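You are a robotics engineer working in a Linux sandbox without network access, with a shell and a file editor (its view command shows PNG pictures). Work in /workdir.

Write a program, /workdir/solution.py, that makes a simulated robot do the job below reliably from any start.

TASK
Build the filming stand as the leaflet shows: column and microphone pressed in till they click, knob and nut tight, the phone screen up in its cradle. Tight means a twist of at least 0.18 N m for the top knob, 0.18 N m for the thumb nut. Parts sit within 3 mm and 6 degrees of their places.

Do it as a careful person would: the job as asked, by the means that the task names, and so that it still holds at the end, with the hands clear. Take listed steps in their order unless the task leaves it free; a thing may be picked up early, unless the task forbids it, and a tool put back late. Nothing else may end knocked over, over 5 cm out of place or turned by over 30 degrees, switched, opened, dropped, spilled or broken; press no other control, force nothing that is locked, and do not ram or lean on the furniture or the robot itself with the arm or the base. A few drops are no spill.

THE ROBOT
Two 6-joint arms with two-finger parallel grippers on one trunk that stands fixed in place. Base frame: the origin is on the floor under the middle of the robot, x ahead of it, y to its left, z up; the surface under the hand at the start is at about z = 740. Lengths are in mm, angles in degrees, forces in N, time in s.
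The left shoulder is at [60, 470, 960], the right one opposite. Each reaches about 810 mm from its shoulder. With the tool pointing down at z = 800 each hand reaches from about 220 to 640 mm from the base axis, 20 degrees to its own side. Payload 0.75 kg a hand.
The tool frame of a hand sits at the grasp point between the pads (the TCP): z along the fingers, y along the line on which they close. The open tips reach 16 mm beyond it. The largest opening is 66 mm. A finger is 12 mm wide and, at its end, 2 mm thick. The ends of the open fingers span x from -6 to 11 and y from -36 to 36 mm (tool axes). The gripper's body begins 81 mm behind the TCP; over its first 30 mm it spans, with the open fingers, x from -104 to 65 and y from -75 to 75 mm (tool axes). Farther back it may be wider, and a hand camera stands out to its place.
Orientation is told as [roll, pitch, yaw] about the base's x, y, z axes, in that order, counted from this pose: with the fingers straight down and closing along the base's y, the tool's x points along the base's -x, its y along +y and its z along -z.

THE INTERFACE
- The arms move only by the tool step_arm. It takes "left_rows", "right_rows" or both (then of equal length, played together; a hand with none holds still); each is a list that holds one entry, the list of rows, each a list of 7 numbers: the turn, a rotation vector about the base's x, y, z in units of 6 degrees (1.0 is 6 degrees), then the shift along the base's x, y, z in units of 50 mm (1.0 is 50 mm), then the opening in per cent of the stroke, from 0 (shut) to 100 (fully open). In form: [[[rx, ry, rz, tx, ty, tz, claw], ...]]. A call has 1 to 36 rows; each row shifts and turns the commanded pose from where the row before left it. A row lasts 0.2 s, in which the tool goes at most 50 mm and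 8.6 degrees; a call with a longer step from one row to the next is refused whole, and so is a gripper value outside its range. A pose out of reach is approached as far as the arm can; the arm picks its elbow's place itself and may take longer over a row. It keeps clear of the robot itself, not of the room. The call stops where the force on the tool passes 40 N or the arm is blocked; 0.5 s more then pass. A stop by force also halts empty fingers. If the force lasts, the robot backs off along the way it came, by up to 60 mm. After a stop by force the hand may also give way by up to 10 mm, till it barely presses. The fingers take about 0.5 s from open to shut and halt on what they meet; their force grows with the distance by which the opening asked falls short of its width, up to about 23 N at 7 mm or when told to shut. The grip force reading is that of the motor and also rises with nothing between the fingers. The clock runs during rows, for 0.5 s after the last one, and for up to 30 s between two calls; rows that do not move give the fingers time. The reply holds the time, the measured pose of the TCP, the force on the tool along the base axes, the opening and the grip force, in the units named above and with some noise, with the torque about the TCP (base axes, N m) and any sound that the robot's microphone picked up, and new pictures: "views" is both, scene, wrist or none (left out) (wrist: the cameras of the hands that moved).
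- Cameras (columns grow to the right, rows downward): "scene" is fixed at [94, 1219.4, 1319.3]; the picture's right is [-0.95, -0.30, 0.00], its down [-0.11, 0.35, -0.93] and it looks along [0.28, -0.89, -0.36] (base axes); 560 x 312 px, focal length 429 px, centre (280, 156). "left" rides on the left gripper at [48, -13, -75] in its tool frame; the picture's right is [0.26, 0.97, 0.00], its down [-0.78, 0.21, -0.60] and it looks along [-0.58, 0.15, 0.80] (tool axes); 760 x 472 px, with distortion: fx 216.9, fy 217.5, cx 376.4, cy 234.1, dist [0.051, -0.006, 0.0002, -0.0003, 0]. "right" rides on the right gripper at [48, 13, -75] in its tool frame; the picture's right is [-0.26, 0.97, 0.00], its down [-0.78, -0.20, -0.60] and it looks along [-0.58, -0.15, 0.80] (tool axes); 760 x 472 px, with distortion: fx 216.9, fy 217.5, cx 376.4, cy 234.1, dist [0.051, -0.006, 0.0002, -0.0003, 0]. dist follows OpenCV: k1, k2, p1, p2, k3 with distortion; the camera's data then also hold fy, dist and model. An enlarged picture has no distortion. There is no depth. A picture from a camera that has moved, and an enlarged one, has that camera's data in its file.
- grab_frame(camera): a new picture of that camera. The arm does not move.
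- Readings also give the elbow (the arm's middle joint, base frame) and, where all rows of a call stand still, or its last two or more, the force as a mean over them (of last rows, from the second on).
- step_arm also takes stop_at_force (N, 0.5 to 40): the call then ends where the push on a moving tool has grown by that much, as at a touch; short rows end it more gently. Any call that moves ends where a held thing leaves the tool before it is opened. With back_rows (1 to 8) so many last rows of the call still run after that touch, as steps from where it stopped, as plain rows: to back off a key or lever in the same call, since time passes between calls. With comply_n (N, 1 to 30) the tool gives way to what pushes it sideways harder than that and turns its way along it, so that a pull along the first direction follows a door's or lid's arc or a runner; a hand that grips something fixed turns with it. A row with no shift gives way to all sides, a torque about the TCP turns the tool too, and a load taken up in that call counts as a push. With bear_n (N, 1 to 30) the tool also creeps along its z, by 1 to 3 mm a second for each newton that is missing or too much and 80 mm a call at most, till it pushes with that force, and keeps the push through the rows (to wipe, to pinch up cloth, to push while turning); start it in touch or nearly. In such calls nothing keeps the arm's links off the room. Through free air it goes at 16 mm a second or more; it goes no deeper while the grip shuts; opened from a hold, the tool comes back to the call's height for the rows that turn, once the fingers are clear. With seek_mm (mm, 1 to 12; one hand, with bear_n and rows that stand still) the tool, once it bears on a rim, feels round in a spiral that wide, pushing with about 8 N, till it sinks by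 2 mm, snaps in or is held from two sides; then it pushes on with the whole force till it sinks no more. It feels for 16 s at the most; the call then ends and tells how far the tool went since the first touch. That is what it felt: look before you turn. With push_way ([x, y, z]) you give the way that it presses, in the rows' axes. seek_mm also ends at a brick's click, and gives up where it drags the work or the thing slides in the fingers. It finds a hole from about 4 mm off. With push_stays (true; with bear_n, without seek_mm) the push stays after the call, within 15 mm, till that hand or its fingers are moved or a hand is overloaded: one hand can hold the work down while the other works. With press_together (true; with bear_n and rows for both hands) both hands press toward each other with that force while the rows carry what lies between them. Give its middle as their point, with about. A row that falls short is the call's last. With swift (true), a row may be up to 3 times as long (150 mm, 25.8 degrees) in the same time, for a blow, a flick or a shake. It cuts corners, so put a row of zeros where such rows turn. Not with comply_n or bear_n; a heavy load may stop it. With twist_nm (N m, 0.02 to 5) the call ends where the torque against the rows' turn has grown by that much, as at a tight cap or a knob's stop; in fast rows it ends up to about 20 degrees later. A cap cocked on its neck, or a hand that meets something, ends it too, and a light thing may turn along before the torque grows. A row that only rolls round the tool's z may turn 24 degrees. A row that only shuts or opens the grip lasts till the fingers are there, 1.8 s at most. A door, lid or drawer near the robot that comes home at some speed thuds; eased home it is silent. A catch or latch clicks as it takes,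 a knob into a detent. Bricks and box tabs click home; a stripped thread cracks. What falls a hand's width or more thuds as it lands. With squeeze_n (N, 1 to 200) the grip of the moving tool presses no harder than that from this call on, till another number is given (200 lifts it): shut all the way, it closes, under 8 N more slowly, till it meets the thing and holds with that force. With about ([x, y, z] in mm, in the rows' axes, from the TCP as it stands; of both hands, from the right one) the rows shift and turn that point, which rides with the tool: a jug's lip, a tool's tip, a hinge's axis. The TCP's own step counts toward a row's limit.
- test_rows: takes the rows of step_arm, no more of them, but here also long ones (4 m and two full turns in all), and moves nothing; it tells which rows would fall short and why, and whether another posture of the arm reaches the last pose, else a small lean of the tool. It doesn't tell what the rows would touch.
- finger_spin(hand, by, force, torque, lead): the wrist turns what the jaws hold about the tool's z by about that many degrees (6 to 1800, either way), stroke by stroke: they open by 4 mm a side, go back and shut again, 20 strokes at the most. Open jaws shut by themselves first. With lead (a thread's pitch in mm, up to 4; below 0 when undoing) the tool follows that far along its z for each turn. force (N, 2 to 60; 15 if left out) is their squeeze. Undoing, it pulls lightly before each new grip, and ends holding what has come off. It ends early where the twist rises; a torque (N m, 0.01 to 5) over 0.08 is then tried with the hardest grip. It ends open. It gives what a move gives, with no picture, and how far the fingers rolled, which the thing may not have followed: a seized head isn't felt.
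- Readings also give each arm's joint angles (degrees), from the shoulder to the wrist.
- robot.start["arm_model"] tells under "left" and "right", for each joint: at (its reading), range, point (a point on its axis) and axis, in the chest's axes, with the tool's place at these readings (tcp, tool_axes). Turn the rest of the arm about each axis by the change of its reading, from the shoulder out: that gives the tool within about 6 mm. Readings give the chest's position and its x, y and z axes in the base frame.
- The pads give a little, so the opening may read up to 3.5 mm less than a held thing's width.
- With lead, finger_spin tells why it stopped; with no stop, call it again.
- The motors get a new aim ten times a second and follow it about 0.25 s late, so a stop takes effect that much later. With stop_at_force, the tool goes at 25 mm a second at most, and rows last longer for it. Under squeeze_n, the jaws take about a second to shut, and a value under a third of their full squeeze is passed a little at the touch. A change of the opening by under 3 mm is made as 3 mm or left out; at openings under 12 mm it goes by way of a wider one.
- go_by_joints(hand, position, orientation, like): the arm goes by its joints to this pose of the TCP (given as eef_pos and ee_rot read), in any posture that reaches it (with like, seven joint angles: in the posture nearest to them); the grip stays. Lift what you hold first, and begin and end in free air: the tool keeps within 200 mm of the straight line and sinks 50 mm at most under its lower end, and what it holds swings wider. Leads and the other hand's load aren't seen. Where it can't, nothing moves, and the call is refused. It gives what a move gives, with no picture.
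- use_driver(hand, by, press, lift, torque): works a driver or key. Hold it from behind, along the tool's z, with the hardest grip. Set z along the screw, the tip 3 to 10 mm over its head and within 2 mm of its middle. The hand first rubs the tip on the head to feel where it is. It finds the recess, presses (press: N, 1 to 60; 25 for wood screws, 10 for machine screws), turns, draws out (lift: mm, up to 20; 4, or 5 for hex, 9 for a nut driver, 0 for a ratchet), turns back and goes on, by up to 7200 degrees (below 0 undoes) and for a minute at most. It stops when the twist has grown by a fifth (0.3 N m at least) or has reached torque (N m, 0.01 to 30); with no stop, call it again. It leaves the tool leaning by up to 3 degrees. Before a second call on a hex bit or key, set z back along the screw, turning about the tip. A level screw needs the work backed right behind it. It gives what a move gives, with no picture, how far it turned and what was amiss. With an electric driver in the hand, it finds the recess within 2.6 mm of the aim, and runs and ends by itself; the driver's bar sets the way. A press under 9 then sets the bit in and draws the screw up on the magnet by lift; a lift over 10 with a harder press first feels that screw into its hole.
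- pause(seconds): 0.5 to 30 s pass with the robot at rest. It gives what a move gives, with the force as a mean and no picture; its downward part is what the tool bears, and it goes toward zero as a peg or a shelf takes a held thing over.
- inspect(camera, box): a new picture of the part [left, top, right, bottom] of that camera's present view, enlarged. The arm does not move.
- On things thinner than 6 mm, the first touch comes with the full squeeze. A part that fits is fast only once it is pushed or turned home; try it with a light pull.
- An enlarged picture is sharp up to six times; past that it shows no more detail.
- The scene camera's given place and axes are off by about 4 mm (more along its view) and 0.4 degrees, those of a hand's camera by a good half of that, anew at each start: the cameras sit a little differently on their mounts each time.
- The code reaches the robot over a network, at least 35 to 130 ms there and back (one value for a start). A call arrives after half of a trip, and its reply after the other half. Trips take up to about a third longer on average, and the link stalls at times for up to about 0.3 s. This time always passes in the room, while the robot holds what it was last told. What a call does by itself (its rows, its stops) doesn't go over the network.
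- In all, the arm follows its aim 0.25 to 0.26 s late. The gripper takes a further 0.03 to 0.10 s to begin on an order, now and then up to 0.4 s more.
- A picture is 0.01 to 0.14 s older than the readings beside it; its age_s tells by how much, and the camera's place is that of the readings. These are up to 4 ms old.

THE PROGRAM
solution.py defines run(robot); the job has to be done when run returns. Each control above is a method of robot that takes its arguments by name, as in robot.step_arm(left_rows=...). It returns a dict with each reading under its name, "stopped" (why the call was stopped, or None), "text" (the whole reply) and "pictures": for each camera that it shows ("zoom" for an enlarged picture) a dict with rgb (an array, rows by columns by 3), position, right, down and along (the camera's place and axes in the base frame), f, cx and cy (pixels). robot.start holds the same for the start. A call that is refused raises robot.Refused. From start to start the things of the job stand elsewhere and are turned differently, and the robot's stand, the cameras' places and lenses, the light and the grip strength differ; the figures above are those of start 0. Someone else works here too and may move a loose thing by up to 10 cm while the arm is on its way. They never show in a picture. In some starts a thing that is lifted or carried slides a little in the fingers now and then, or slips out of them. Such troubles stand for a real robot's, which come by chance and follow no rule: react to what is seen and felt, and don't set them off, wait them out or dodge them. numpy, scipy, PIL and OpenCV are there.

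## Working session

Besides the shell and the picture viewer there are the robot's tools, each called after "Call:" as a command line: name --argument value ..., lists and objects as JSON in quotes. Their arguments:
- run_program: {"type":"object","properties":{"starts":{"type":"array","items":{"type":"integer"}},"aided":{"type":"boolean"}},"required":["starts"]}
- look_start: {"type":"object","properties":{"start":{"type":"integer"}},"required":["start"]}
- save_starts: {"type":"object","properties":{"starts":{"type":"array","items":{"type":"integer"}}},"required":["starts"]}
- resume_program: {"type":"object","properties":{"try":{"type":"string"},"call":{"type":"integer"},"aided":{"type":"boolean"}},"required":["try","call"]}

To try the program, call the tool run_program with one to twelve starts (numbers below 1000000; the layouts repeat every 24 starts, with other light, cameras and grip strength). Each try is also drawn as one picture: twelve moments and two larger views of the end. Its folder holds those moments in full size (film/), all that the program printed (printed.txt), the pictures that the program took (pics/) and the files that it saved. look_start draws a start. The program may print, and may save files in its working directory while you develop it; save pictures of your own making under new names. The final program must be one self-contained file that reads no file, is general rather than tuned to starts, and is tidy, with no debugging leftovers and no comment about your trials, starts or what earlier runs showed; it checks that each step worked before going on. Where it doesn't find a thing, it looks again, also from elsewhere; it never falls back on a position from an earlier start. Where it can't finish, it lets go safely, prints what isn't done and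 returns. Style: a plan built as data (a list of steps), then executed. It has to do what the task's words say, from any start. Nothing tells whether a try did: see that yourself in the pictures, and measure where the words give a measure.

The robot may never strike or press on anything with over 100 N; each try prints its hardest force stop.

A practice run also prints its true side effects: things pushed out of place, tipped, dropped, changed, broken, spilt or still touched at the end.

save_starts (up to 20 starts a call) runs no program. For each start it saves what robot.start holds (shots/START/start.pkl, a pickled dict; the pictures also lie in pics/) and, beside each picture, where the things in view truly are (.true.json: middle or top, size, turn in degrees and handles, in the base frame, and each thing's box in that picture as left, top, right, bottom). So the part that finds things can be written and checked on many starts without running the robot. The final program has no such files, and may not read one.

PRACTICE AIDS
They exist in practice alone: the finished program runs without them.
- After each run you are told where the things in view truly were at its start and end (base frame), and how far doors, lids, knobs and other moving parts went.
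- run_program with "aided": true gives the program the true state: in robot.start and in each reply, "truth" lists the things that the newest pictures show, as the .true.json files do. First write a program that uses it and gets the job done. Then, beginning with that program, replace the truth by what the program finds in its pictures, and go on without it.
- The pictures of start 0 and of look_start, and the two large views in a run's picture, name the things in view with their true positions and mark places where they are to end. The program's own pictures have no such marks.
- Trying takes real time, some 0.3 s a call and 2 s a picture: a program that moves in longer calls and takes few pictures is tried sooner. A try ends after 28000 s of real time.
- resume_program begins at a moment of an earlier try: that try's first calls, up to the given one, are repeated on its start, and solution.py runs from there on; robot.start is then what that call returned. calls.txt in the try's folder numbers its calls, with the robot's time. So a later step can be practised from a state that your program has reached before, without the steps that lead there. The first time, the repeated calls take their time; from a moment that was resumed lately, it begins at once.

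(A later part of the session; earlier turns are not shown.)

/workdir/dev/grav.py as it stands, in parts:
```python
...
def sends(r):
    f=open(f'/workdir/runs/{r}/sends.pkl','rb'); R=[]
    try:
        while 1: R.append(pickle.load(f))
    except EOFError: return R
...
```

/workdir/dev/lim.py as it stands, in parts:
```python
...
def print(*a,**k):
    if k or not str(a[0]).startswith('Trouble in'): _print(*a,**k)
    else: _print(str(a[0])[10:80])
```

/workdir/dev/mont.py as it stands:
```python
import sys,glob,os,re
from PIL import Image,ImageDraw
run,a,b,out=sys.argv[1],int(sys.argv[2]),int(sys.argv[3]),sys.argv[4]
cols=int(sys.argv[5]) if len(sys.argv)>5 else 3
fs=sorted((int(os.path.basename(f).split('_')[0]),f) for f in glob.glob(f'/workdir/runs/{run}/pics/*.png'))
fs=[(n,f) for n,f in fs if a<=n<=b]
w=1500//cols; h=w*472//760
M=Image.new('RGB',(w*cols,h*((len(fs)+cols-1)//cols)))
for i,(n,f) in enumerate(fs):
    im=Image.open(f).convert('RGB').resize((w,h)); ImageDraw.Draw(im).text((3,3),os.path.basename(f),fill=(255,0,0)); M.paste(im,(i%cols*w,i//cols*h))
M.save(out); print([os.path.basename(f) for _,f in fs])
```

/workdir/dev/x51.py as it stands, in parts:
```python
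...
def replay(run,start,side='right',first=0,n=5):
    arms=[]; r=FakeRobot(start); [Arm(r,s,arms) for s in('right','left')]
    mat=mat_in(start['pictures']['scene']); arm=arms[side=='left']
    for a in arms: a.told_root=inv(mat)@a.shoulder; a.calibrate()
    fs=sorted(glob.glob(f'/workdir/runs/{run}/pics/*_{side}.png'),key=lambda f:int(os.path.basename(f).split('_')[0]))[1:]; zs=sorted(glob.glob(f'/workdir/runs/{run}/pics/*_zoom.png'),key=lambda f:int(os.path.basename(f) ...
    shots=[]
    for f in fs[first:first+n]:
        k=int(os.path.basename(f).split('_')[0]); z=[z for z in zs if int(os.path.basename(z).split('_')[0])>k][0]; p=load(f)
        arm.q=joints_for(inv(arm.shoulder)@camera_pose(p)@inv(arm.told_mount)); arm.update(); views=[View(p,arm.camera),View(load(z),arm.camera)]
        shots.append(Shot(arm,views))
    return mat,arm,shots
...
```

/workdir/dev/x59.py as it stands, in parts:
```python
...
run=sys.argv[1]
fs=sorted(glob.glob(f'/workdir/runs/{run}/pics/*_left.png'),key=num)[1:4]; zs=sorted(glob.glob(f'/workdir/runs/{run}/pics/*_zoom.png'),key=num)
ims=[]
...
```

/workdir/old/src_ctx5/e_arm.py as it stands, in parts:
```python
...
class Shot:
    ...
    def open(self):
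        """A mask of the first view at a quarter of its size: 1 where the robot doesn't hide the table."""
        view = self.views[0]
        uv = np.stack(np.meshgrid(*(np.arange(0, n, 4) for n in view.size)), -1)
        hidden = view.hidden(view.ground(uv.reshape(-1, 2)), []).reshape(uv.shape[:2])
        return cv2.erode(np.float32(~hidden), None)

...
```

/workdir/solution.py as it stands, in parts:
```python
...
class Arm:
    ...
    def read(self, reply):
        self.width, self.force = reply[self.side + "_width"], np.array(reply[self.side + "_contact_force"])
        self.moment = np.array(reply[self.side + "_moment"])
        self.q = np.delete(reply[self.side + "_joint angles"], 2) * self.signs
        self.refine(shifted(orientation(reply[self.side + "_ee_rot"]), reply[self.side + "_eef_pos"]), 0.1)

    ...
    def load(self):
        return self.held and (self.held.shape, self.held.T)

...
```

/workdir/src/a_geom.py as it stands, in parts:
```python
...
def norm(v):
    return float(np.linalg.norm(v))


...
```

View /tmp/b.png

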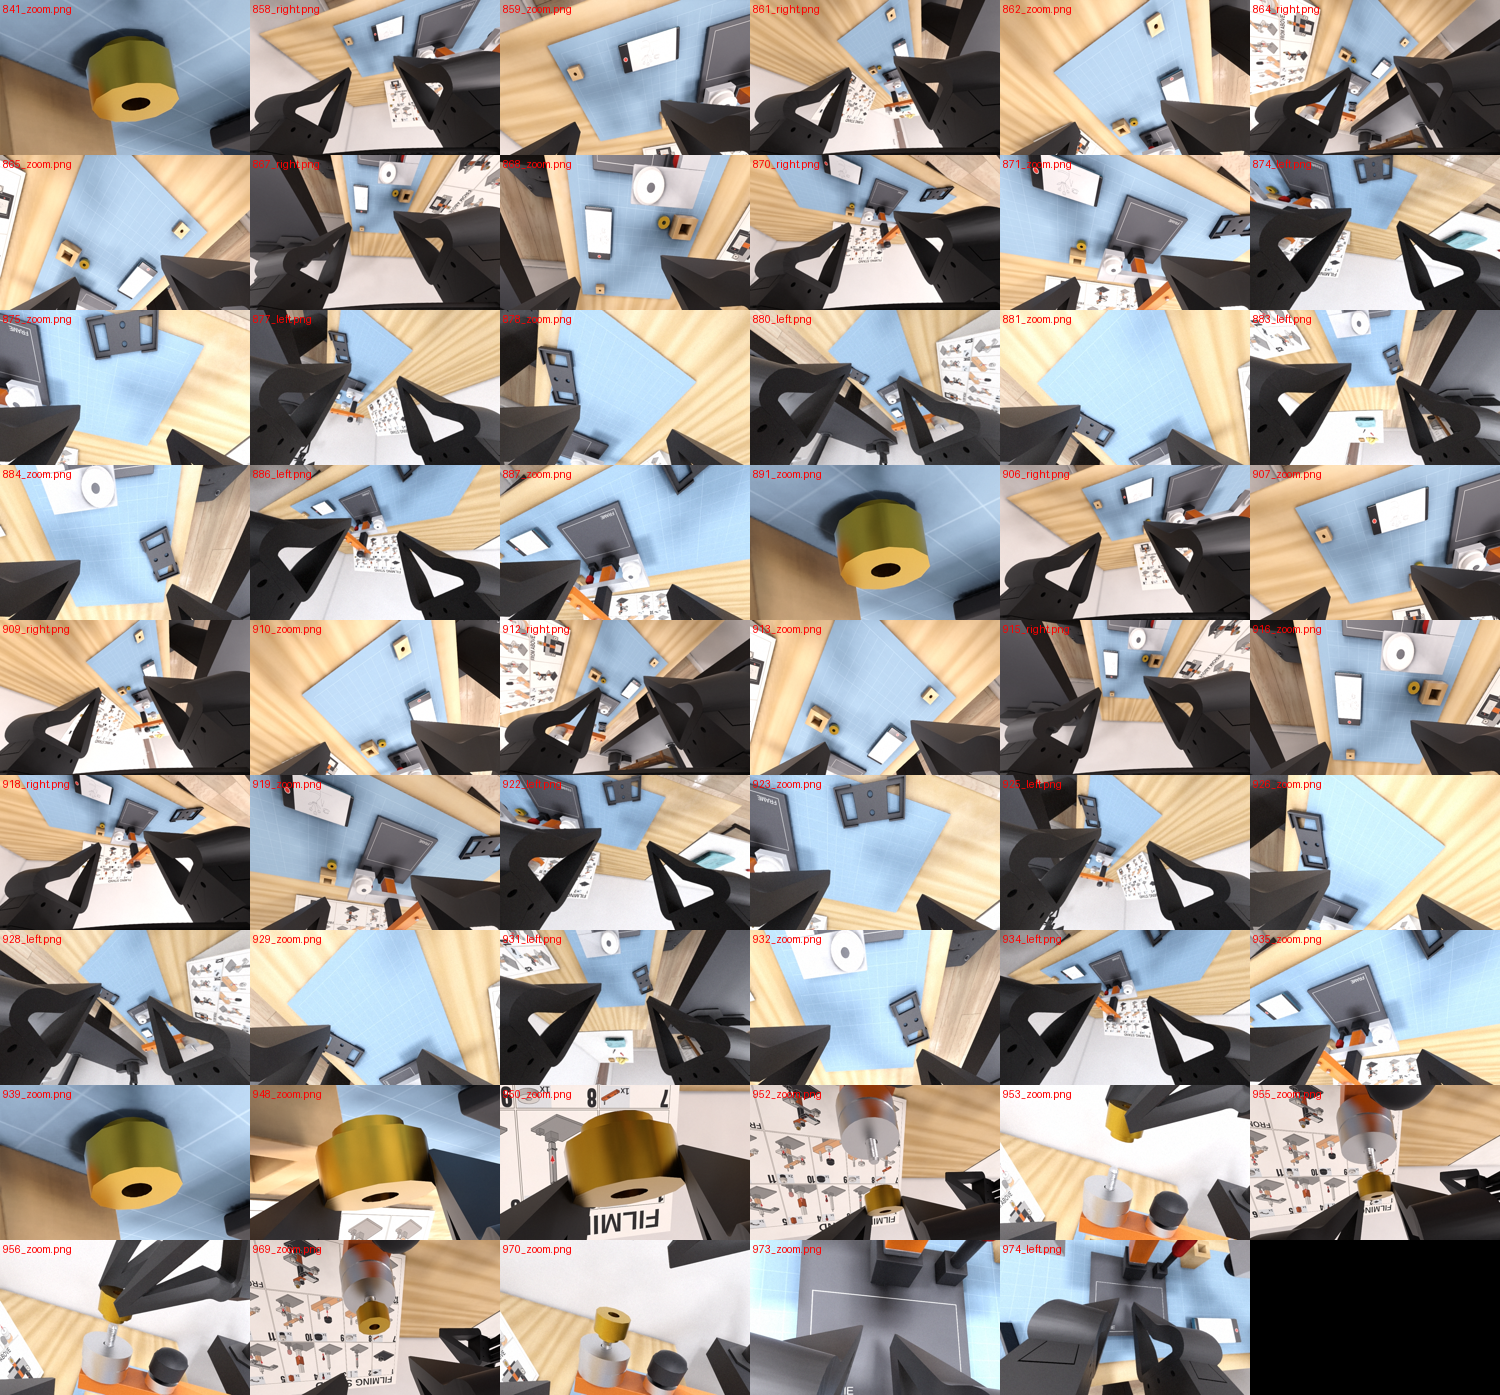

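```bash
cd /workdir && ls runs/048_start413/pics/*.png | xargs -n1 basename | sort -n | tr '\n' ' ' | sed 's/_zoom.png/z/g; s/_right.png/r/g; s/_left.png/l/g'; grep -n "go_by" runs/048_start413/calls.txt | tr '\n' ' '; python3 dev/mont.py 048_start413 290 450 /tmp/b.png 6
```

```text
000l 000r 000_scene.png 003r 004z 007r 008z 010r 011z 014r 015z 017r 018z 024l 025z 028l 029z 031l 032z 035l 036z 039l 040z 044z 051z 054z 062z 066z 073z 076z 078z 079z 082z 083z 096z 097z 100z 101l 120z 127z 131z 133z 134z 136z 137z 151z 152z 154z 155r 174z 181z 183z 185z 186z 188z 189z 216z 217z 219z 227z 229z 236z 238z 245z 250z 252z 253z 255z 256z 265z 266z 275z 276z 306z 307z 311z 320z 322z 325z 326z 328z 329z 348z 349z 351z 357z 359z 360z 361z 363z 364z 377z 378z 380z 386z 390z 392z 394z 396z 399z 401z 403z 405z 407z 410z 419z 422r 423z 425r 426z 428r 429z 431r 432z 435r 436z 439l 440z 442l 443z 445l 446z 448l 449z 451l 452z 456z 465z 467z 469z 470z 472z 473z 483z 484z 488z 494z 497z 499z 500z 502z 503z 516z 517z 520z 521r 532z 533l 583z 584l 627z 628l 643z 644l 757z 758l 764z 770z 772z 775z 776z 778z 779z 794z 795z 797z 805z 809z 816z 820z 826z 829z 833z 834z 836z 837z 853z 854z 856z 862r 863z 866r 867z 869r 870z 872r 873z 875r 876z 879l 880z 882l 883z 885l 886z 888l 889z 891l 892z 896z 902z 904z 911z 914z 920z 922z 924z 925z 927z 928z 941z 942z 944z 950z 952z 959z 962z 969z 971z 973z 974z 976z 977z 989z 990z 992z 998z 1001z 1008z 1011z 1019z 1021z 1023z 1025z 1026z 1027z 1028z 1029z 1034z 1038r 1039z 1041r 1042z 1044r 1045z 1047r 1048z 1050r 1051z 1054l 1055z 1057l 1058z 1060l 1061z 1063l 1064z 1066l 1067z 1069z 1071z 1073z 1074z 1076z 1077z 1090z 1091z 1094z 1095r 1106z 1107l 1152z 1153l 1196z 1197l 1228z 1229l 1292z 1293l 1299z 1305z 1307z 1309z 1310z 1312z 1313z 1322z 1323z 1325z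 1331z 1334z 1336z 1337z 1339z 1340z 1351z 1352z 1353z 1354z 1:1 1.5 s go_by_joints 18:18 33.2 s go_by_joints 367:367 665.9 s go_by_joints 368:368 666.7 s go_by_joints 801:801 1499.2 s go_by_joints 802:802 1500.0 s go_by_joints 970:970 1865.8 s go_by_joints 972:972 1867.6 s go_by_joints 1289:1289 2519.8 s go_by_joints 1290:1290 2520.6 s go_by_joints 1291:1291 2521.4 s go_by_joints 1292:1292 2522.3 s go_by_joints ['306_zoom.png', '307_zoom.png', '311_zoom.png', '320_zoom.png', '322_zoom.png', '325_zoom.png', '326_zoom.png', '328_zoom.png', '329_zoom.png', '348_zoom.png', '349_zoom.png', '351_zoom.png', '357_zoom.png', '359_zoom.png', '360_zoom.png', '361_zoom.png', '363_zoom.png', '364_zoom.png', '377_zoom.png', '378_zoom.png', '380_zoom.png', '386_zoom.png', '390_zoom.png', '392_zoom.png', '394_zoom.png', '396_zoom.png', '399_zoom.png', '401_zoom.png', '403_zoom.png', '405_zoom.png', '407_zoom.png', '410_zoom.png', '419_zoom.png', '422_right.png', '423_zoom.png', '425_right.png', '426_zoom.png', '428_right.png', '429_zoom.png', '431_right.png', '432_zoom.png', '435_right.png', '436_zoom.png', '439_left.png', '440_zoom.png', '442_left.png', '443_zoom.png', '445_left.png', '446_zoom.png', '448_left.png', '449_zoom.png']
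```

View /tmp/b.png

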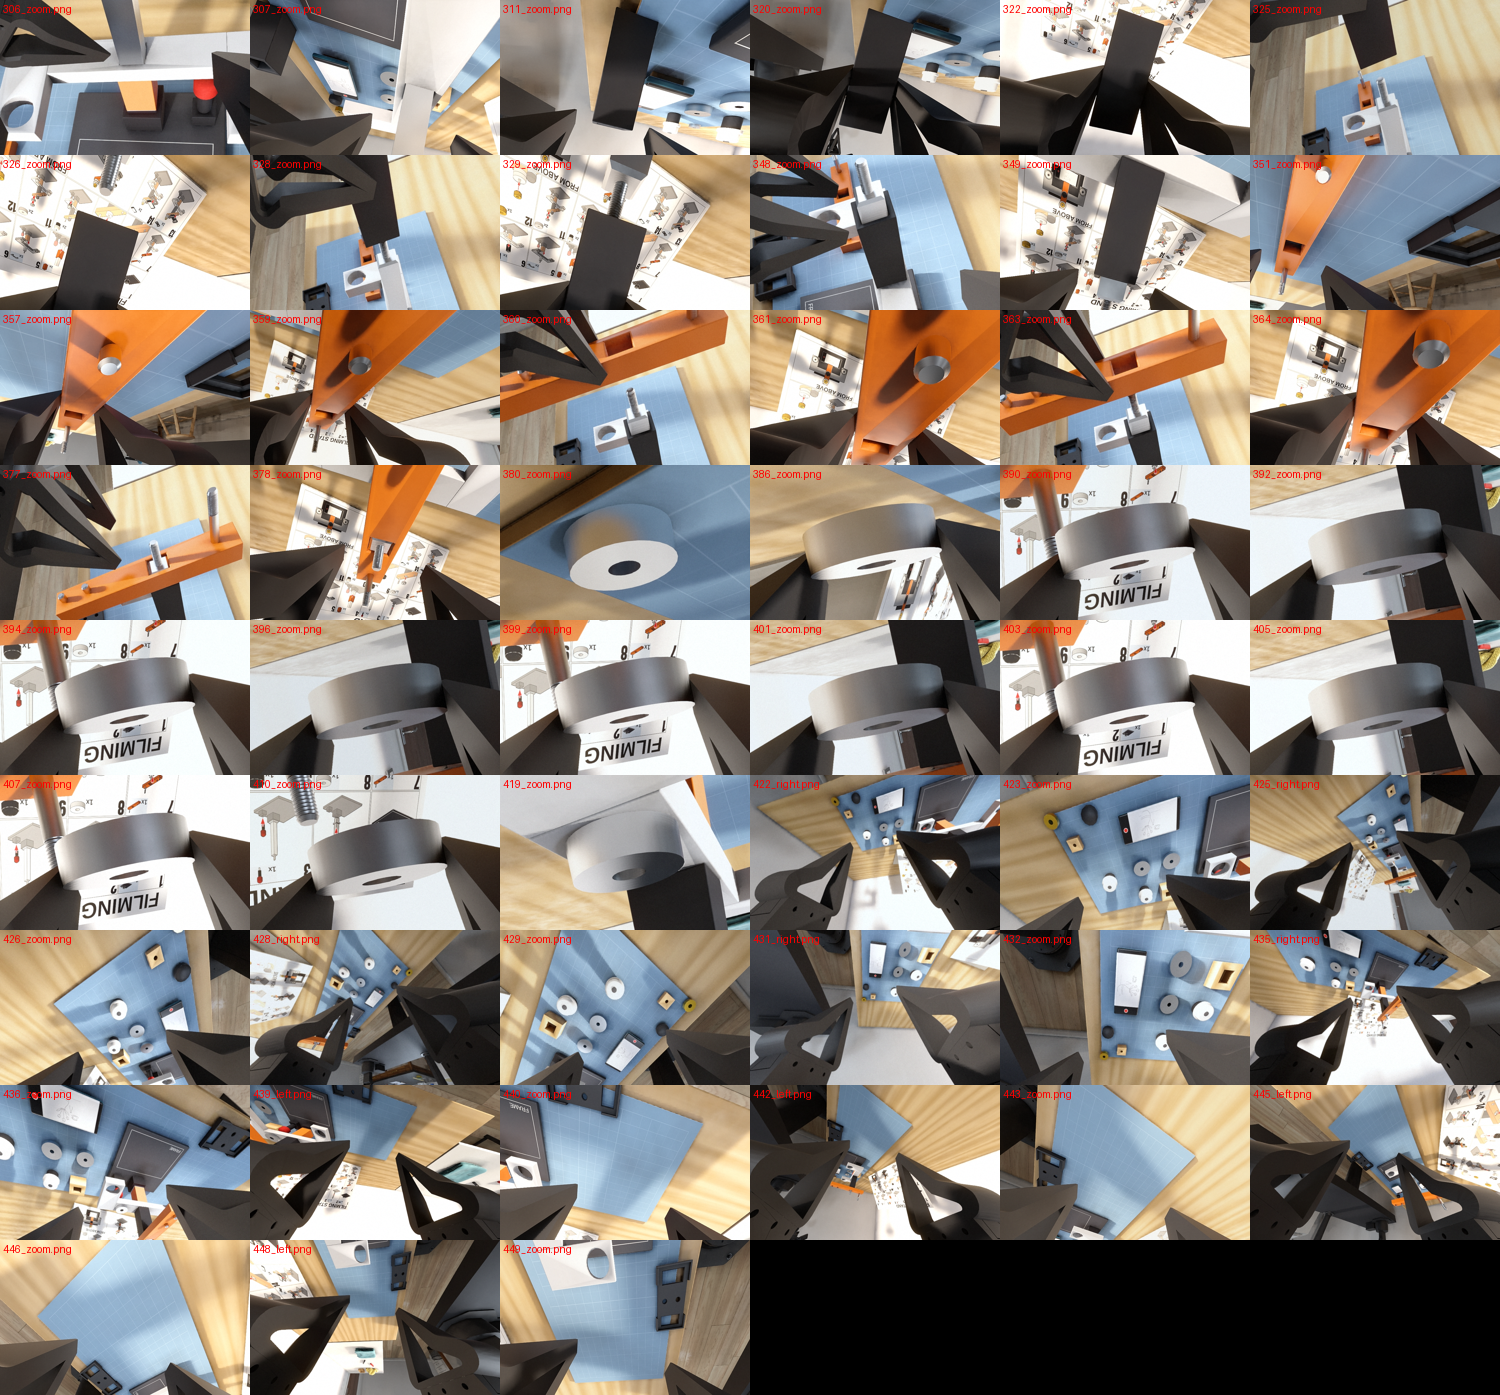

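```bash
cd /workdir && cat src/a_geom.py | head -60; cat src/f_mat.py src/h_search.py; python3 -m pyflakes solution.py 2>&1 | head; grep -n -i "start [0-9]\|trial\|debug\|todo\|earlier\|run 0\|truth" solution.py
```

```text
import re
from contextlib import suppress
from copy import copy
from dataclasses import dataclass
from functools import cache, cached_property, lru_cache, partial

import cv2
import numpy as np
from scipy.optimize import minimize
from scipy.spatial import ConvexHull, cKDTree
from scipy.spatial.transform import Rotation

# ---------------------------------------------------------------------------
# Poses: 4x4 matrices, millimetres and degrees
# ---------------------------------------------------------------------------
X, Y, Z = np.eye(3)
DOWN = np.diag([-1.0, 1.0, -1.0, 1.0])


def unit(v):
    return np.asarray(v, float) / (np.linalg.norm(v, axis=-1, keepdims=True) + 1e-12)


def norm(v):
    return float(np.linalg.norm(v))


def turn(vector):
    """Rotation matrix of a rotation vector in degrees."""
    return cv2.Rodrigues(np.radians(np.asarray(vector, float)))[0]


def turn_of(T):
    return np.degrees(Rotation.from_matrix(T[..., :3, :3]).as_rotvec())


def pose(p=(0, 0, 0), R=None):
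    T = np.eye(4)
    T[:3, 3] = p
    if R is not None:
        T[:3, :3] = R[:3, :3]
    return T


def spin(axis, angles):
    """Poses turned about axis 0, 1 or 2 by one angle or by each of many."""
    i, j = (axis + 1) % 3, (axis + 2) % 3
    T = np.zeros(np.shape(angles) + (4, 4))
    T[..., axis, axis] = T[..., 3, 3] = 1
    T[..., i, i] = T[..., j, j] = np.cos(np.radians(angles))
    T[..., j, i] = np.sin(np.radians(angles))
    T[..., i, j] = -T[..., j, i]
    return T


def inv(T):
    result = T.copy()
    result[..., :3, :3] = np.swapaxes(T[..., :3, :3], -1, -2)
    result[..., :3, 3] = -(T[..., :3, :3] * T[..., :3, 3:]).sum(-2)
    return result
# ---------------------------------------------------------------------------
# Finding the mat, which gives the world its frame and the arms their calibration
# ---------------------------------------------------------------------------
MAT_GRID = Body("mat", mat_shape())


def tones(rgb):
    """Brightness, blueness and redness, as logarithms."""
    r, g, b = np.moveaxis(np.log(np.asarray(rgb, np.float32) + 12), -1, 0)
    return np.stack([(r + g + b) / 3, b - r, (r + b) / 2 - g], -1)


def colour_cast(view):
    """The blueness that grey has in a view of the table, with the wood's to one side and the mat's to the other."""
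    casts = np.linspace(-0.3, 0.3, 31)
    blue = tones(cv2.GaussianBlur(view.rgb, (0, 0), 1)[::6, ::6])[..., 1]
    misses = blue.reshape(-1, 1, 1) - casts[:, None] - (-0.37, 0, 0.35)
    return casts[np.log(np.exp(-(misses / 0.08) ** 2).mean(0) + 0.01).sum(1).argmax()]


def blue_and_wood(view):
    """Which pixels have the colour of the mat, and which that of the table. Glare bleaches both."""
    def beyond_grey(tint, grey):
        return tint > np.interp(view.rgb.max(2), (215, 250), (grey + 0.22, max(grey, 0) + 0.06))

    light, blue, red = np.moveaxis(tones(cv2.GaussianBlur(view.rgb, (0, 0), 1)), -1, 0)
    plain = (np.abs(blue - view.cast) < 1.0) & (np.abs(red) < 0.14) & (light > 3.9)
    return plain & beyond_grey(blue, view.cast), plain & beyond_grey(-blue, -view.cast)


def align_with_mat(views, slopes, spread):
    """The unknowns that lay the views' blue pixels on the mat and their wood beside it, and how well they do.

    slopes: for each view, how its camera moves with the unknowns; spread: their covariance."""
    sights, factor = [], np.linalg.cholesky(spread)
    for view, slope in zip(views, slopes):
        uv = np.stack(np.meshgrid(*(np.arange(2, n, 6) for n in view.size)), -1).reshape(-1, 2)
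        blue, wood = (mask[uv[:, 1], uv[:, 0]] for mask in blue_and_wood(view))
        keep = (np.abs(view.ground(uv)[:, :2]) < MAT_HALF + 120).all(1) & (blue | wood)
        sights.append((view.camera.place, view.rays(uv)[keep], blue[keep], slope @ factor))

    def chances(x, softness):
        result = []
        for eye, rays, blue, slope in sights:
            step = slope @ x
            turned, eye = rays @ turn(step[3:]).T, eye + step[:3]
            beyond = np.abs(eye[:2] - turned[:, :2] * (eye[2] / np.minimum(turned[:, 2:], -0.02))) - MAT_HALF
            result.append(0.5 + np.where(blue, -0.47, 0.47) * np.tanh(np.maximum(*beyond.T) / softness))
        return np.concatenate(result)

    x = np.zeros(len(spread))
    for softness in (20, 7, 3):
        x = minimize(lambda x: x @ x / 2 - 0.2 * np.log(chances(x, softness)).sum(), x, method="BFGS",
                     options={"gtol": 0.1, "maxiter": 30}).x
    blue = np.concatenate([sight[2] for sight in sights])
    return factor @ x, float((chances(x, 3)[blue] > 0.5).sum() / (blue.sum() + 30))


def mat_in(picture):
    """The mat's pose in the robot's frame, roughly; None if the picture doesn't show it."""
    view = View(picture, Body("camera", None, camera_pose(picture)))
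    view.cast = colour_cast(view)
    grid = np.stack(np.meshgrid(np.arange(150, 900, 5), np.arange(-800, 800, 5), [MAT_HEIGHT]), -1)[:, :, 0]
    uv = view.project(grid)
    blue = view.sample(blue_and_wood(view)[0].astype(np.float32), uv)
    score = cv2.blur(np.where(view.inside(uv), blue - 0.1, 0), (60, 160), borderType=cv2.BORDER_CONSTANT)
    mat = pose(grid[np.unravel_index(score.argmax(), score.shape)])
    view.camera.T = inv(mat) @ camera_pose(picture)
    lever = np.vstack([np.radians(np.cross(Z, view.camera.place))[:, None], Z[:, None]])
    step, share = align_with_mat([view], [np.eye(6)], np.diag([30, 40, 2, 0.15, 0.15, 0.15]) ** 2 + 9 * lever @ lever.T)
    seen = camera_pose(picture) @ inv(nudged(view.camera.T, step))
    return pose((*seen[:2, 3], MAT_HEIGHT), spin(2, yaw_of(seen))) if share > 0.4 else None


def calibrate_on_mat(arm, shots):
    """Calibrates an arm by the mat's edges and grid, if enough of its shots agree; returns whether they do."""
    for shot in shots:
        shot.camera.T = arm.camera_at(shot.q, arm.errors)
    arm.errors = arm.errors + align_with_mat([shot.views[0] for shot in shots],
                                             [arm.camera_slopes(shot.q) for shot in shots], np.diag(arm.DOUBT ** 2))[0]
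    for radii in ((8, 5, 3, 2, 1), (4, 2, 1)):
        arm.fixes = []
        for shot in shots:
            shot.camera.T = arm.camera_at(shot.q, arm.errors)
            share = fit(shot.views, [MAT_GRID], {shot.camera: [5] * 3 + [1] * 3}, [], radii)[MAT_GRID][0]
            if share > 0.1:
                arm.fixes.append((shot.q, shot.camera.T, 4 * shot.camera.doubt))
        arm.calibrate()
    if sum(norm(gap(arm.camera_at(q, arm.errors), T)[:3]) < 2 for q, T, _ in arm.fixes) < 3:
        arm.errors, arm.fixes = np.zeros_like(arm.errors), []
        arm.calibrate()
    return bool(arm.fixes)
# ---------------------------------------------------------------------------
# Finding parts
# ---------------------------------------------------------------------------
# Each paint's tones against those of the mat: means, then standard deviations
PAINTS = {
    "mat": ((-0.1, 0.0, 0.0), (0.4, 0.08, 0.03)), "wood": ((-0.1, -0.68, -0.03), (0.4, 0.15, 0.035)),
    "pale": ((0.15, -0.3, 0.02), (0.22, 0.08, 0.03)), "dark": ((-0.75, -0.23, 0.04), (0.33, 0.11, 0.03)),
    "orange": ((-0.25, -1.15, 0.03), (0.3, 0.3, 0.06)), "brass": ((-0.25, -0.95, -0.2), (0.3, 0.28, 0.07)),
    "red": ((-0.55, -1.0, 0.4), (0.35, 0.35, 0.16)),
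}


def paints_in(view, uv):
    """The chance of each paint at these pixels."""
    if view.paints is None:
        tone, blue = tones(cv2.GaussianBlur(view.rgb, (0, 0), 0.8)), blue_and_wood(view)[0]
        tone -= np.median(tone[blue], 0) if blue.sum() > 2000 else np.float32((5.2, view.cast + 0.34, -0.02))
        odds = np.stack([(1 + (((tone - np.float32(mean)) / np.float32(spread)) ** 2).sum(-1) / 8) ** -5.5
                         for mean, spread in PAINTS.values()], -1)
        view.paints = np.uint8(255 * odds / (odds.sum(-1, keepdims=True) + 0.003) + 0.5)
    return view.sample(view.paints, uv) / np.float32(255)


def paint_at(kind, points):
    layers = KINDS[kind][0]
    return np.array([list(PAINTS).index(name) for name in layers])[np.searchsorted(list(layers.values()), points[:, 2])]


def ground_at(points, base=None):
    """The height of what a thing would rest on there."""
    height = np.interp((np.abs(points[..., :2]) - MAT_HALF).max(-1), (0, 25), (0, TABLE_LEVEL))
    if base is None:
        return height
    return np.where(np.abs((points[..., :2] - base.place[:2]) @ base.world[:2, :2]).max(-1) < 84, 11.7, height)


def resting(kind, tilts):
    """The pose in which a part so tilted lies on level ground with its middle over the origin."""
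    T, shape = spin(0, tilts[0]) @ spin(1, tilts[1]), SHAPES[kind]
    return shifted(T, -np.append(apply(T, shape.middle)[:2], apply(T, shape.hull)[:, 2].min()))


def leaning(body):
    """Poses in which the body would lean over the mat's edge, if it lies on that."""
    middle = apply(body.world, body.shape.middle)
    beyond = np.abs(middle[:2]) - MAT_HALF
    if abs(beyond.max()) > body.shape.radius + 3 or body.shape.radius > 50:
        return []
    outward = np.sign(middle) * (X, Y)[beyond.argmax()]
    return [pose(middle - Z, turn(np.cross(Z, outward) * angle)) @ pose(-middle) @ body.world for angle in (12, 25, 40)]


def paint_share(body, views, hiders):
    """How well the body's paints agree with the views."""
    skin, agreement = apply(body.world, body.shape.skin), [[0.0]]
    for view in views:
        shown = view.inside(view.project(skin)) & ~view.hidden(skin, [body] + hiders)
        if shown.any():
            chances = paints_in(view, view.project(skin[shown])[None])[0]
            agreement.append(chances[np.arange(len(chances)), paint_at(body.name, body.shape.skin[shown])])
    return float(np.concatenate(agreement).mean())


def merit_of(score):
    """How well a fit went, from 0 to 1, by the share and the number of its points that found an edge."""
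    share, count = score
    return share * count / (count + 15)


def thinned(count, most):
    return np.linspace(0, count - 1, min(count, most)).astype(int)


class Search:
    """Finds parts in shots: first on plans of the edges and paints that the views agree on, then by a fit."""
    CELL, LAYER = 2.5, 4.0

    def __init__(self, shots, known):
        self.shots, self.known, self.layers = shots, known, {}
        self.base = next((body for body in known if body.name == "base"), None)
        self.grid = np.stack(np.meshgrid(np.arange(-230, 320, self.CELL), np.arange(-600, 600, self.CELL),
                                         indexing="ij"), -1)
        self.ground = ground_at(self.grid, self.base)

    def layer(self, index):
        """At a height over the ground: the edges' direction (its angle doubled), then the chance of each paint."""
        if index not in self.layers:
            points = np.dstack([self.grid, self.ground + index * self.LAYER])
            total, weights = 0, 0.02
            for shot in self.shots:
                view, ray = shot.views[0], shot.camera.place - points
                uv, square = view.project(points), (ray ** 2).sum(-1)
                weight = np.minimum(300 * ray[..., 2].clip(0) / square, 1) ** 3 * view.inside(uv)
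                weight = weight.astype(np.float32) * view.sample(shot.unhidden, uv / 4)
                plan = view.sample(view.level(1), uv)
                gx, gy = (cv2.Sobel(plan, -1, *order) / 4 for order in ((0, 1), (1, 0)))
                xx, yy, xy = (gx * gx).mean(-1), (gy * gy).mean(-1), (gx * gy).mean(-1)
                edges = np.dstack([xx - yy, 2 * xy]) / (xx + yy + 0.1 ** 2)[..., None]
                total = total + weight[..., None] * np.dstack([edges, paints_in(view, uv)])
                weights = weights + weight
            self.layers[index] = np.moveaxis(total / weights[..., None], -1, 0).astype(np.float32, order="C")
        return self.layers[index]

    def guesses(self, kind, T, count):
        """The likeliest poses for a part that rests like T, with their scores."""
        shape, back = SHAPES[kind], inv(T)
        eyes = apply(back, circle(450, 1000, n=6))
        points, tangents, kinds = shape.outline(apply(back, 1000 * Z))
        tangents = tangents @ T[:3, :3].T
        shown = np.mean([~shape.hides(points, eye, -0.35) for eye in eyes], 0) > 0.7
        chosen = np.flatnonzero(shown & (np.abs(tangents[:, 2]) < 0.4) & (kinds == STEP))
        chosen = chosen[thinned(len(chosen), 70)]
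        faces = shape.skin[np.all([~shape.hides(shape.skin, eye, -0.35) for eye in eyes], 0)]
        faces = faces[np.argsort(-cKDTree(points).query(faces)[0].clip(0, 4), kind="stable")[:len(faces) // 2]]
        faces = faces[thinned(len(faces), 20)]
        marks, paints = apply(T, np.vstack([points[chosen], faces])), paint_at(kind, faces)
        layers = [self.layer(index) for index in np.round(marks[:, 2] / self.LAYER).astype(int)]
        tinted = np.mean([layer[2 + paint] for layer, paint in zip(layers[len(chosen):], paints)], 0)
        size = int(shape.radius / self.CELL)
        cells = np.argwhere(cv2.blur(tinted, (size, size)) > 0.06)
        flat, width = cells @ (tinted.shape[1], 1), tinted.shape[1]
        period = KINDS[kind][1] if tilt_of(T) < 5 else 360
        bearings, found = np.degrees(np.arctan2(tangents[chosen, 1], tangents[chosen, 0])), []
        for yaw in np.linspace(0, period, max(1, int(period * shape.radius / 250)), endpoint=False):
            offsets = np.round(apply(spin(2, yaw), marks)[:, :2] / self.CELL).astype(int) @ (width, 1)
            edge, tint = np.zeros((2, len(cells)), np.float32)
            for layer, offset, angle in zip(layers, offsets, np.radians(2 * (bearings + yaw))):
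                for channel, factor in enumerate((np.cos(angle), np.sin(angle))):
                    edge -= np.float32(factor) * layer[channel].take(flat + offset, mode="clip")
            for layer, offset, paint in zip(layers[len(chosen):], offsets[len(chosen):], paints):
                tint += layer[2 + paint].take(flat + offset, mode="clip")
            score = (edge / len(chosen)).clip(0) * (0.15 + tint / len(faces))
            found += [(score[i], *cells[i], yaw) for i in np.argsort(-score)[:150]]
        kept = []
        for score, i, j, yaw in sorted(found, reverse=True):
            if all(np.hypot(i - a, j - b) > 4 or abs(wrap(yaw - c, period or 1)) > 25 for _, a, b, c in kept):
                kept.append((score, i, j, yaw))
                if len(kept) == count:
                    break
        return [(score, shifted(spin(2, yaw), (*self.grid[i, j], self.ground[i, j])) @ T) for score, i, j, yaw in kept]

    def leaflet(self):
        """The leaflet. It stands on the edge, as long as its foot, that has wood before it and paper behind it."""
        across, wood = self.layer(0)[[0, 2 + list(PAINTS).index("wood")]]
        spots = np.stack(np.meshgrid(np.arange(165, 300, 2), np.arange(-150, 250, 10), [0]), -1).reshape(-1, 3)
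        poses = shifted(spin(2, np.arange(-15, 15.5)), spots[:, None]).reshape(-1, 4, 4)

        def along_foot(plan, x):
            points = apply(poses, x * X + np.outer(np.linspace(-200, 200, 21), Y))[..., :2]
            cells = ((points - self.grid[0, 0]) / self.CELL).round().astype(int)
            return plan[cells[..., 0].clip(0, len(plan) - 1), cells[..., 1]].mean(1)

        scores = along_foot(across, 0) + along_foot(wood, -10) - along_foot(wood, 10)
        bodies = [Body("leaflet", SHAPES["leaflet"], poses[scores.argmax()] @ pose(y * Y)) for y in range(-32, 33, 8)]
        views, doubt = [shot.views[0] for shot in self.shots], (4, 8, 0.1, 0.1, 0.3, 1)
        return max(bodies, key=lambda body: fit(views, [body], {body: doubt}, [], (12, 6, 3, 2))[body])

    def overlaps(self, body):
        core = body.shape.middle + 0.7 * (body.shape.skin - body.shape.middle)
        points = apply(body.world, core)
        return any((other.shape.distance(apply(inv(other.world), points), 1) < -1).mean() > 0.25
                   for other in self.known if not other.name.endswith("rest"))

    def rate(self, body):
        """Fits the body to the nearest shots; returns its merit there."""
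        middle = apply(body.world, body.shape.middle)
        shots = [shot for shot in self.shots if shot.sees(middle, self.known)]
        shots = sorted(shots, key=lambda shot: norm(shot.camera.place - middle))[:5]
        views = [shot.views[int(shot.views[1].inside(shot.views[1].project(middle), 15))] for shot in shots]
        score = fit(views, [body], {body: (4, 4, 3, 4, 4, 4)}, self.known, (6, 4, 2, 1))[body]
        return merit_of(score) * min(1, paint_share(body, views, self.known) / 0.3)

    def find(self, kind, hints=()):
        """The thing of this kind that shows best, or None. hints: poses in which it may well be."""
        usual, *others = [resting(kind, tilts) for tilts in KINDS[kind][2]]
        hints = [*hints, *(body.world @ pose(4 * Z) for body in self.known if body.name == kind + " rest")]
        rated = []

        def best_of(poses, count):
            bodies = [body for body in (Body(kind, SHAPES[kind], T) for T in poses) if not self.overlaps(body)]
            rated.extend((self.rate(body), body) for body in bodies[:count])
            return max(rated, key=lambda entry: entry[0], default=(0, None))

        for rests in ([usual] + [shifted(usual, 11.4 * Z)] * (kind == "phone"), others):
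            guesses = sorted((guess for T in rests for guess in self.guesses(kind, T, 12)), key=lambda guess: -guess[0])
            merit, body = best_of(hints + [T for _, T in guesses], 4 + len(hints))
            if body and merit < 0.7:
                merit, body = best_of(leaning(body), 9)
            if merit > 0.55:
                break
        return body if merit > 0.4 else None
python3.13: No module named pyflakes
```

```bash
cd /workdir && cat src/c_vision.py; cat > /tmp/dead.py <<'E'
import ast,re,collections
src=open('/workdir/solution.py').read(); t=ast.parse(src)
for f in ast.walk(t):
    if isinstance(f,ast.FunctionDef):
        st={n.id for n in ast.walk(f) if isinstance(n,ast.Name) and isinstance(n.ctx,ast.Store)}|{a.arg for a in f.args.args}
        ld={n.id for n in ast.walk(f) if isinstance(n,ast.Name) and isinstance(n.ctx,ast.Load)}
        d=st-ld-{'_','self'}
        if d: print(f.name,d)
w=collections.Counter(re.findall(r'\w+',src))
for n in ast.walk(t):
    if isinstance(n,(ast.FunctionDef,ast.ClassDef)) and w[n.name]<2: print('unused',n.name)
for n in t.body:
    if isinstance(n,ast.Assign):
        for x in ast.walk(n):
            if isinstance(x,ast.Name) and isinstance(x.ctx,ast.Store) and w[x.id]<2: print('unused const',x.id)
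    if isinstance(n,(ast.Import,ast.ImportFrom)):
        for a in n.names:
            if w[a.asname or a.name]<2: print('unused import',a.name)
sa={n.attr for n in ast.walk(t) if isinstance(n,ast.Attribute) and isinstance(n.ctx,ast.Store)}
la={n.attr for n in ast.walk(t) if isinstance(n,ast.Attribute) and isinstance(n.ctx,ast.Load)}
print('attrs',sa-la)
E
python3 /tmp/dead.py
```

```text
# ---------------------------------------------------------------------------
# Vision: shapes are fitted to the edges in one or more pictures
# ---------------------------------------------------------------------------
LOGARITHMS = np.log(np.arange(256, dtype=np.float32) + 25)


class Body:
    """A rigid thing with a pose T in its parent's frame (the base frame if it has none)."""

    def __init__(self, name, shape, T=None, parent=None):
        self.name, self.shape, self.parent = name, shape, parent
        self.T, self.doubt = np.eye(4) if T is None else T, None

    @property
    def world(self):
        return self.T if self.parent is None else self.parent.world @ self.T

    @property
    def place(self):
        return self.world[:3, 3]

    def chain(self):
        return [self] + (self.parent.chain() if self.parent else [])

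    def attach(self, parent):
        self.T = self.world if parent is None else inv(parent.world) @ self.world
        self.parent = parent


def hidden_from(eye, points, bodies):
    result = np.zeros(len(points), bool)
    for body in bodies:
        if body.shape.corners and not result.all():
            back = inv(body.world)
            result[~result] = body.shape.hides(apply(back, points[~result]), apply(back, eye), body.shape.halo)
    return result


class View:
    """A picture, taken by a camera body whose axes are right, down and along."""

    def __init__(self, picture, camera):
        self.camera, self.rgb = camera, np.ascontiguousarray(picture["rgb"], np.uint8)
        self.f = np.array([picture["f"], picture.get("fy", picture["f"])], float)
        self.centre = np.array([picture["cx"], picture["cy"]], float)
        self.k = np.array(picture.get("dist", np.zeros(5)), float)
        self.size = np.array(self.rgb.shape[1::-1])
        self.blinders, self.cast, self.paints = [], 0.0, None

    @lru_cache(maxsize=12)
    def level(self, blur):
        return cv2.GaussianBlur(cv2.LUT(self.rgb, LOGARITHMS), (0, 0), 0.7 * blur)

    def pixels(self, local):
        """Pixels of points in the camera's frame; those far outside the field go off the picture."""
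        flat = local[..., :2] / np.maximum(local[..., 2:], 1e-3)
        r2 = np.minimum((flat ** 2).sum(-1, keepdims=True), 5.0)
        return flat * (1 + self.k[0] * r2 + self.k[1] * r2 ** 2) * self.f + self.centre

    def project(self, points):
        return self.pixels(apply(inv(self.camera.world), points))

    def rays(self, uv):
        flat = cv2.undistortPoints((uv - self.centre) / self.f, np.eye(3), self.k)[:, 0]
        return np.hstack([flat, np.ones((len(flat), 1))]) @ self.camera.world[:3, :3].T

    def ground(self, uv):
        """Where the pixels' rays meet the level of the mat."""
        rays, eye = self.rays(uv), self.camera.place
        return eye - rays * (eye[2] / np.minimum(rays[:, 2:], -0.02))

    def inside(self, uv, margin=2.0):
        return ((uv > margin) & (uv < self.size - 1 - margin)).all(-1)

    def sample(self, image, uv):
        uv = uv.astype(np.float32)
        return cv2.remap(image, uv[..., 0], uv[..., 1], cv2.INTER_LINEAR, borderMode=cv2.BORDER_REPLICATE)

    def hidden(self, points, bodies):
        return hidden_from(self.camera.place, points, bodies + self.blinders)

    def edges(self, body, hiders, spacing=4.0):
        """The body's edge points that should show: own-frame points, tangents, kinds."""
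        T = body.world
        points, tangents, kinds = body.shape.outline(apply(inv(T), self.camera.place))
        to_camera = inv(self.camera.world) @ T
        local = apply(to_camera, points)
        uv = self.pixels(local)
        pace = np.linalg.norm(self.pixels(local + 0.1 * tangents @ to_camera[:3, :3].T) - uv, axis=1) * 10
        keep = np.flatnonzero(self.inside(uv, 4) & (local[:, 2] > 15) & (pace * local[:, 2] > 0.2 * self.f[0]))
        travelled = np.floor(np.cumsum(pace[keep] * body.shape.spacing) / spacing)
        keep = keep[np.diff(travelled, prepend=-1) > 0]
        keep = keep[~self.hidden(apply(T, points[keep]), [body] + [b for b in hiders if b is not body])]
        return points[keep], tangents[keep], kinds[keep]

    def normals(self, body, points, tangents):
        to_camera = inv(self.camera.world) @ body.world
        local = apply(to_camera, points)
        uv = self.pixels(local)
        way = unit(self.pixels(local + 0.1 * tangents @ to_camera[:3, :3].T) - uv)
        return uv, np.stack([-way[:, 1], way[:, 0]], 1), local[:, 2]

    def response(self, uv, normal, kind, stride, reach):
        """How much of an edge (or a bright line) lies at each of 2 * reach + 1 strides along the normals."""
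        offsets = np.arange(-reach - 2, reach + 3)[None, :, None] * stride
        along = np.stack([normal[:, 1], -normal[:, 0]], 1)[:, None] * min(stride, 2.0)
        track = uv[:, None] + offsets * normal[:, None]
        image = self.level(2 ** int(max(0, np.round(np.log2(stride)))))
        profile = sum(self.sample(image, track + k * along) for k in (-2, -1, 0, 1, 2)) / 5
        if kind == LINE:
            grey = profile.mean(2)
            return 3 * np.maximum(np.minimum(grey[:, 2:-2] - grey[:, :-4], grey[:, 2:-2] - grey[:, 4:]), 0), profile
        change = profile[:, 3:-1] - profile[:, 1:-3]
        grey = change.mean(2, keepdims=True)
        return np.sqrt(grey[..., 0] ** 2 + 3 * ((change - grey) ** 2).mean(2)), profile


class Trace:
    """Where a view shows edges near those of a body as it is now believed to lie."""
    REACH, PEAKS = 9, 4

    def __init__(self, view, body, edges, kind, radius):
        self.view, self.body = view, body
        self.points, self.tangents = edges
        uv, self.normal, depth = view.normals(body, *edges)
        self.scale = view.f[0] / depth
        scale = np.median(self.scale)
        self.radius = radius * scale
        self.stride = max(0.8, self.radius / self.REACH, (0.45 if kind == LINE else 0.12) * scale)
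        response, _ = view.response(uv, self.normal, kind, self.stride, self.REACH)
        left, mid, right = response[:, :-2], response[:, 1:-1], response[:, 2:]
        strength = np.where((mid > left) & (mid >= right), mid, 0)
        best = np.argsort(-strength, axis=1)[:, :self.PEAKS]
        exact = best + 1 - self.REACH + np.take_along_axis(
            0.5 * (left - right) / np.minimum(left - 2 * mid + right, -1e-9), best, 1).clip(-0.5, 0.5)
        self.strength = np.take_along_axis(strength, best, 1)
        self.trust = self.strength ** 2 / (self.strength ** 2 + 0.04 ** 2)
        self.marks = (uv * self.normal).sum(1)[:, None] + exact * self.stride
        self.grain = np.hypot(0.4 * self.stride, 0.15 * self.scale)

    def misses(self):
        world = apply(self.body.world, self.points)
        uv = self.view.project(world)
        return world, uv, self.marks - (uv * self.normal).sum(1)[:, None]

    def matched(self, least=0.03):
        """For each point, whether an edge of at least this strength lies on it."""
        close = np.abs(self.misses()[2]) < 2 * self.grain[:, None]
        return (close & (self.strength > least)).any(1)

    def equations(self, width, nodes):
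        world, uv, miss = self.misses()
        sigma = np.maximum(width * self.radius, self.grain)[:, None]
        likely = self.trust * (0.05 + np.minimum(self.strength, 0.3)) * np.exp(-0.5 * (miss / sigma) ** 2)
        share = likely / (likely.sum(1, keepdims=True) + 0.015)
        weight = share.sum(1)
        mean = (share * miss).sum(1) / (weight + 1e-9)
        slope = np.stack([((self.view.project(world + 0.01 * axis) - uv) * self.normal).sum(1) * 100
                          for axis in (X, Y, Z)], 1)
        J = np.zeros((len(world), 6 * len(nodes)))
        for sign, chain in ((1, self.body.chain()), (-1, self.view.camera.chain())):
            for i, node in enumerate(nodes):
                if node in chain:
                    axes = node.parent.world[:3, :3] if node.parent else np.eye(3)
                    J[:, 6 * i:6 * i + 3] += sign * slope @ axes
                    J[:, 6 * i + 3:6 * i + 6] += sign * np.radians(np.cross(world - node.place, slope)) @ axes
        return J, mean, weight / (6 * self.grain * sigma[:, 0])


def traces_of(views, bodies, hiders, radius):
    traces = []
    for view in views:
        for body in bodies:
            points, tangents, kinds = view.edges(body, hiders)
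            for kind in (STEP, LINE):
                chosen = kinds == kind
                if chosen.sum() >= 3:
                    traces.append(Trace(view, body, (points[chosen], tangents[chosen]), kind, radius))
    return traces


def fit(views, bodies, free, hiders, radii=(4, 2, 1), priors=None):
    """Moves the free bodies ({body: six standard deviations}) till the bodies' edges lie on the pictures' edges.

    radii: how far from where they are believed to be (mm) edges are sought, round by round.
    Returns for each body the share and the number of its points that found an edge; a free body's doubt becomes
    the covariance of its pose."""
    nodes = list(free)
    means = [(priors or {}).get(node, node.T).copy() for node in nodes]
    stiffness = 1 / np.concatenate([np.asarray(free[node], float) for node in nodes] or [[]]) ** 2
    traces = []
    for radius in radii:
        traces = traces_of(views, bodies, hiders, radius)
        for width in (0.5, 0.4, 0.3, 0.2, 0.15, 0.1) if nodes else ():
            H = np.diag(stiffness)
            g = stiffness * np.concatenate([gap(node.T, mean) for node, mean in zip(nodes, means)])
            for trace in traces:
                J, miss, weight = trace.equations(width, nodes)
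                H += J.T @ (J * weight[:, None])
                g += J.T @ (miss * weight)
            spread = np.linalg.inv(H)
            for i, (node, step) in enumerate(zip(nodes, (spread @ g).reshape(-1, 6))):
                node.T, node.doubt = nudged(node.T, step), spread[6 * i:6 * i + 6, 6 * i:6 * i + 6]
    found = {body: np.concatenate([t.matched() for t in traces if t.body is body] or [[]]) for body in bodies}
    return {body: (float(hits.mean()) if len(hits) else 0.0, int(hits.sum())) for body, hits in found.items()}
attrs set()
```

```bash
cd /workdir && head -30 solution.py; cat build.sh; grep -n -B3 -A1 "note(" src/a_geom.py src/b_parts.py src/d_kin.py src/g_room.py src/i_grasp.py; cat > /tmp/st.py <<'E'
import pickle,glob,numpy as np
rows=[]
for f in sorted(glob.glob('/workdir/runs/03[5-8]*/sends.pkl')+glob.glob('/workdir/runs/045*/sends.pkl')):
    with open(f,'rb') as h:
        while True:
            try: r=pickle.load(h)
            except Exception: break
            if 'settle' in r['who']: rows.append((np.linalg.norm(r['force']),r['force'][2],r['who'][2],f.split('/')[3],r['call']))
for who in ('reach_for','drop_in','lean_in'):
    a=np.array([r[:2] for r in rows if r[2]==who]); print(who,len(a),np.percentile(a[:,0],[50,90,99,99.8,100]).round(1),np.percentile(a[:,1],[0,1,50,90,99,100]).round(1))
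print(sorted(rows,reverse=True)[:15])
E
python3 /tmp/st.py
```

```text
import re
from contextlib import suppress
from copy import copy
from dataclasses import dataclass
from functools import cache, cached_property, lru_cache, partial

import cv2
import numpy as np
from scipy.optimize import minimize
from scipy.spatial import ConvexHull, cKDTree
from scipy.spatial.transform import Rotation

# ---------------------------------------------------------------------------
# Poses: 4x4 matrices, millimetres and degrees
# ---------------------------------------------------------------------------
X, Y, Z = np.eye(3)
DOWN = np.diag([-1.0, 1.0, -1.0, 1.0])


def unit(v):
    return np.asarray(v, float) / (np.linalg.norm(v, axis=-1, keepdims=True) + 1e-12)


def norm(v):
    return float(np.linalg.norm(v))


def turn(vector):
    """Rotation matrix of a rotation vector in degrees."""
    return cv2.Rodrigues(np.radians(np.asarray(vector, float)))[0]
#!/bin/bash
# usage: build.sh [extra files]
cd /workdir; python3 - "$@" <<'PY'
import sys,glob
open('solution.py','w').write('\n\n'.join(open(f).read().rstrip('\n')+'\n' for f in sorted(glob.glob('src/*.py'))+sys.argv[1:]))
PY
python3 -m py_compile solution.py && wc -l solution.py
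reach_for 551 [ 2.5  6.  13.5 20.5 23.1] [-1.5 -0.8  1.4  2.7 11.2 18. ]
drop_in 1024 [ 2.   5.4  9.7 11.8 13.9] [-3.2 -2.1  0.7  2.2  7.1 13.7]
lean_in 531 [ 1.6  3.8  8.8 10.3 10.4] [-2.1 -1.2  0.6  1.6  6.5 10.3]
[(np.float64(23.112118033620373), np.float64(14.3), 'reach_for', '036_start23', 326), (np.float64(20.48536062655476), np.float64(18.0), 'reach_for', '038_start361', 355), (np.float64(20.36884876471913), np.float64(17.8), 'reach_for', '038_start361', 356), (np.float64(18.474306482247176), np.float64(12.9), 'reach_for', '036_start23', 327), (np.float64(18.43854658046561), np.float64(16.1), 'reach_for', '038_start361', 354), (np.float64(16.469061904067274), np.float64(12.1), 'reach_for', '036_start23', 328), (np.float64(13.927670300520472), np.float64(13.7), 'drop_in', '036_start339', 1187), (np.float64(12.681088281373961), np.float64(12.6), 'drop_in', '036_start339', 1186), (np.float64(11.778794505381269), np.float64(1.3), 'drop_in', '037_start348', 767), (np.float64(11.479982578383993), np.float64(0.7), 'drop_in', '037_start348', 766), (np.float64(11.286717857729943), np.float64(1.1), 'drop_in', '037_start348', 768), (np.float64(10.589145385724006), np.float64(10.4), 'reach_for', '038_start369', 230), (np.float64(10.388936422945324), np.float64(1.0), 'lean_in', '037_start343', 1257), (np.float64(10.362914647916387), np.float64(10.3), 'lean_in', '037_start341', 289), (np.float64(10.066777041337511), np.float64(1.3), 'lean_in', '037_start343', 1256)]
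```

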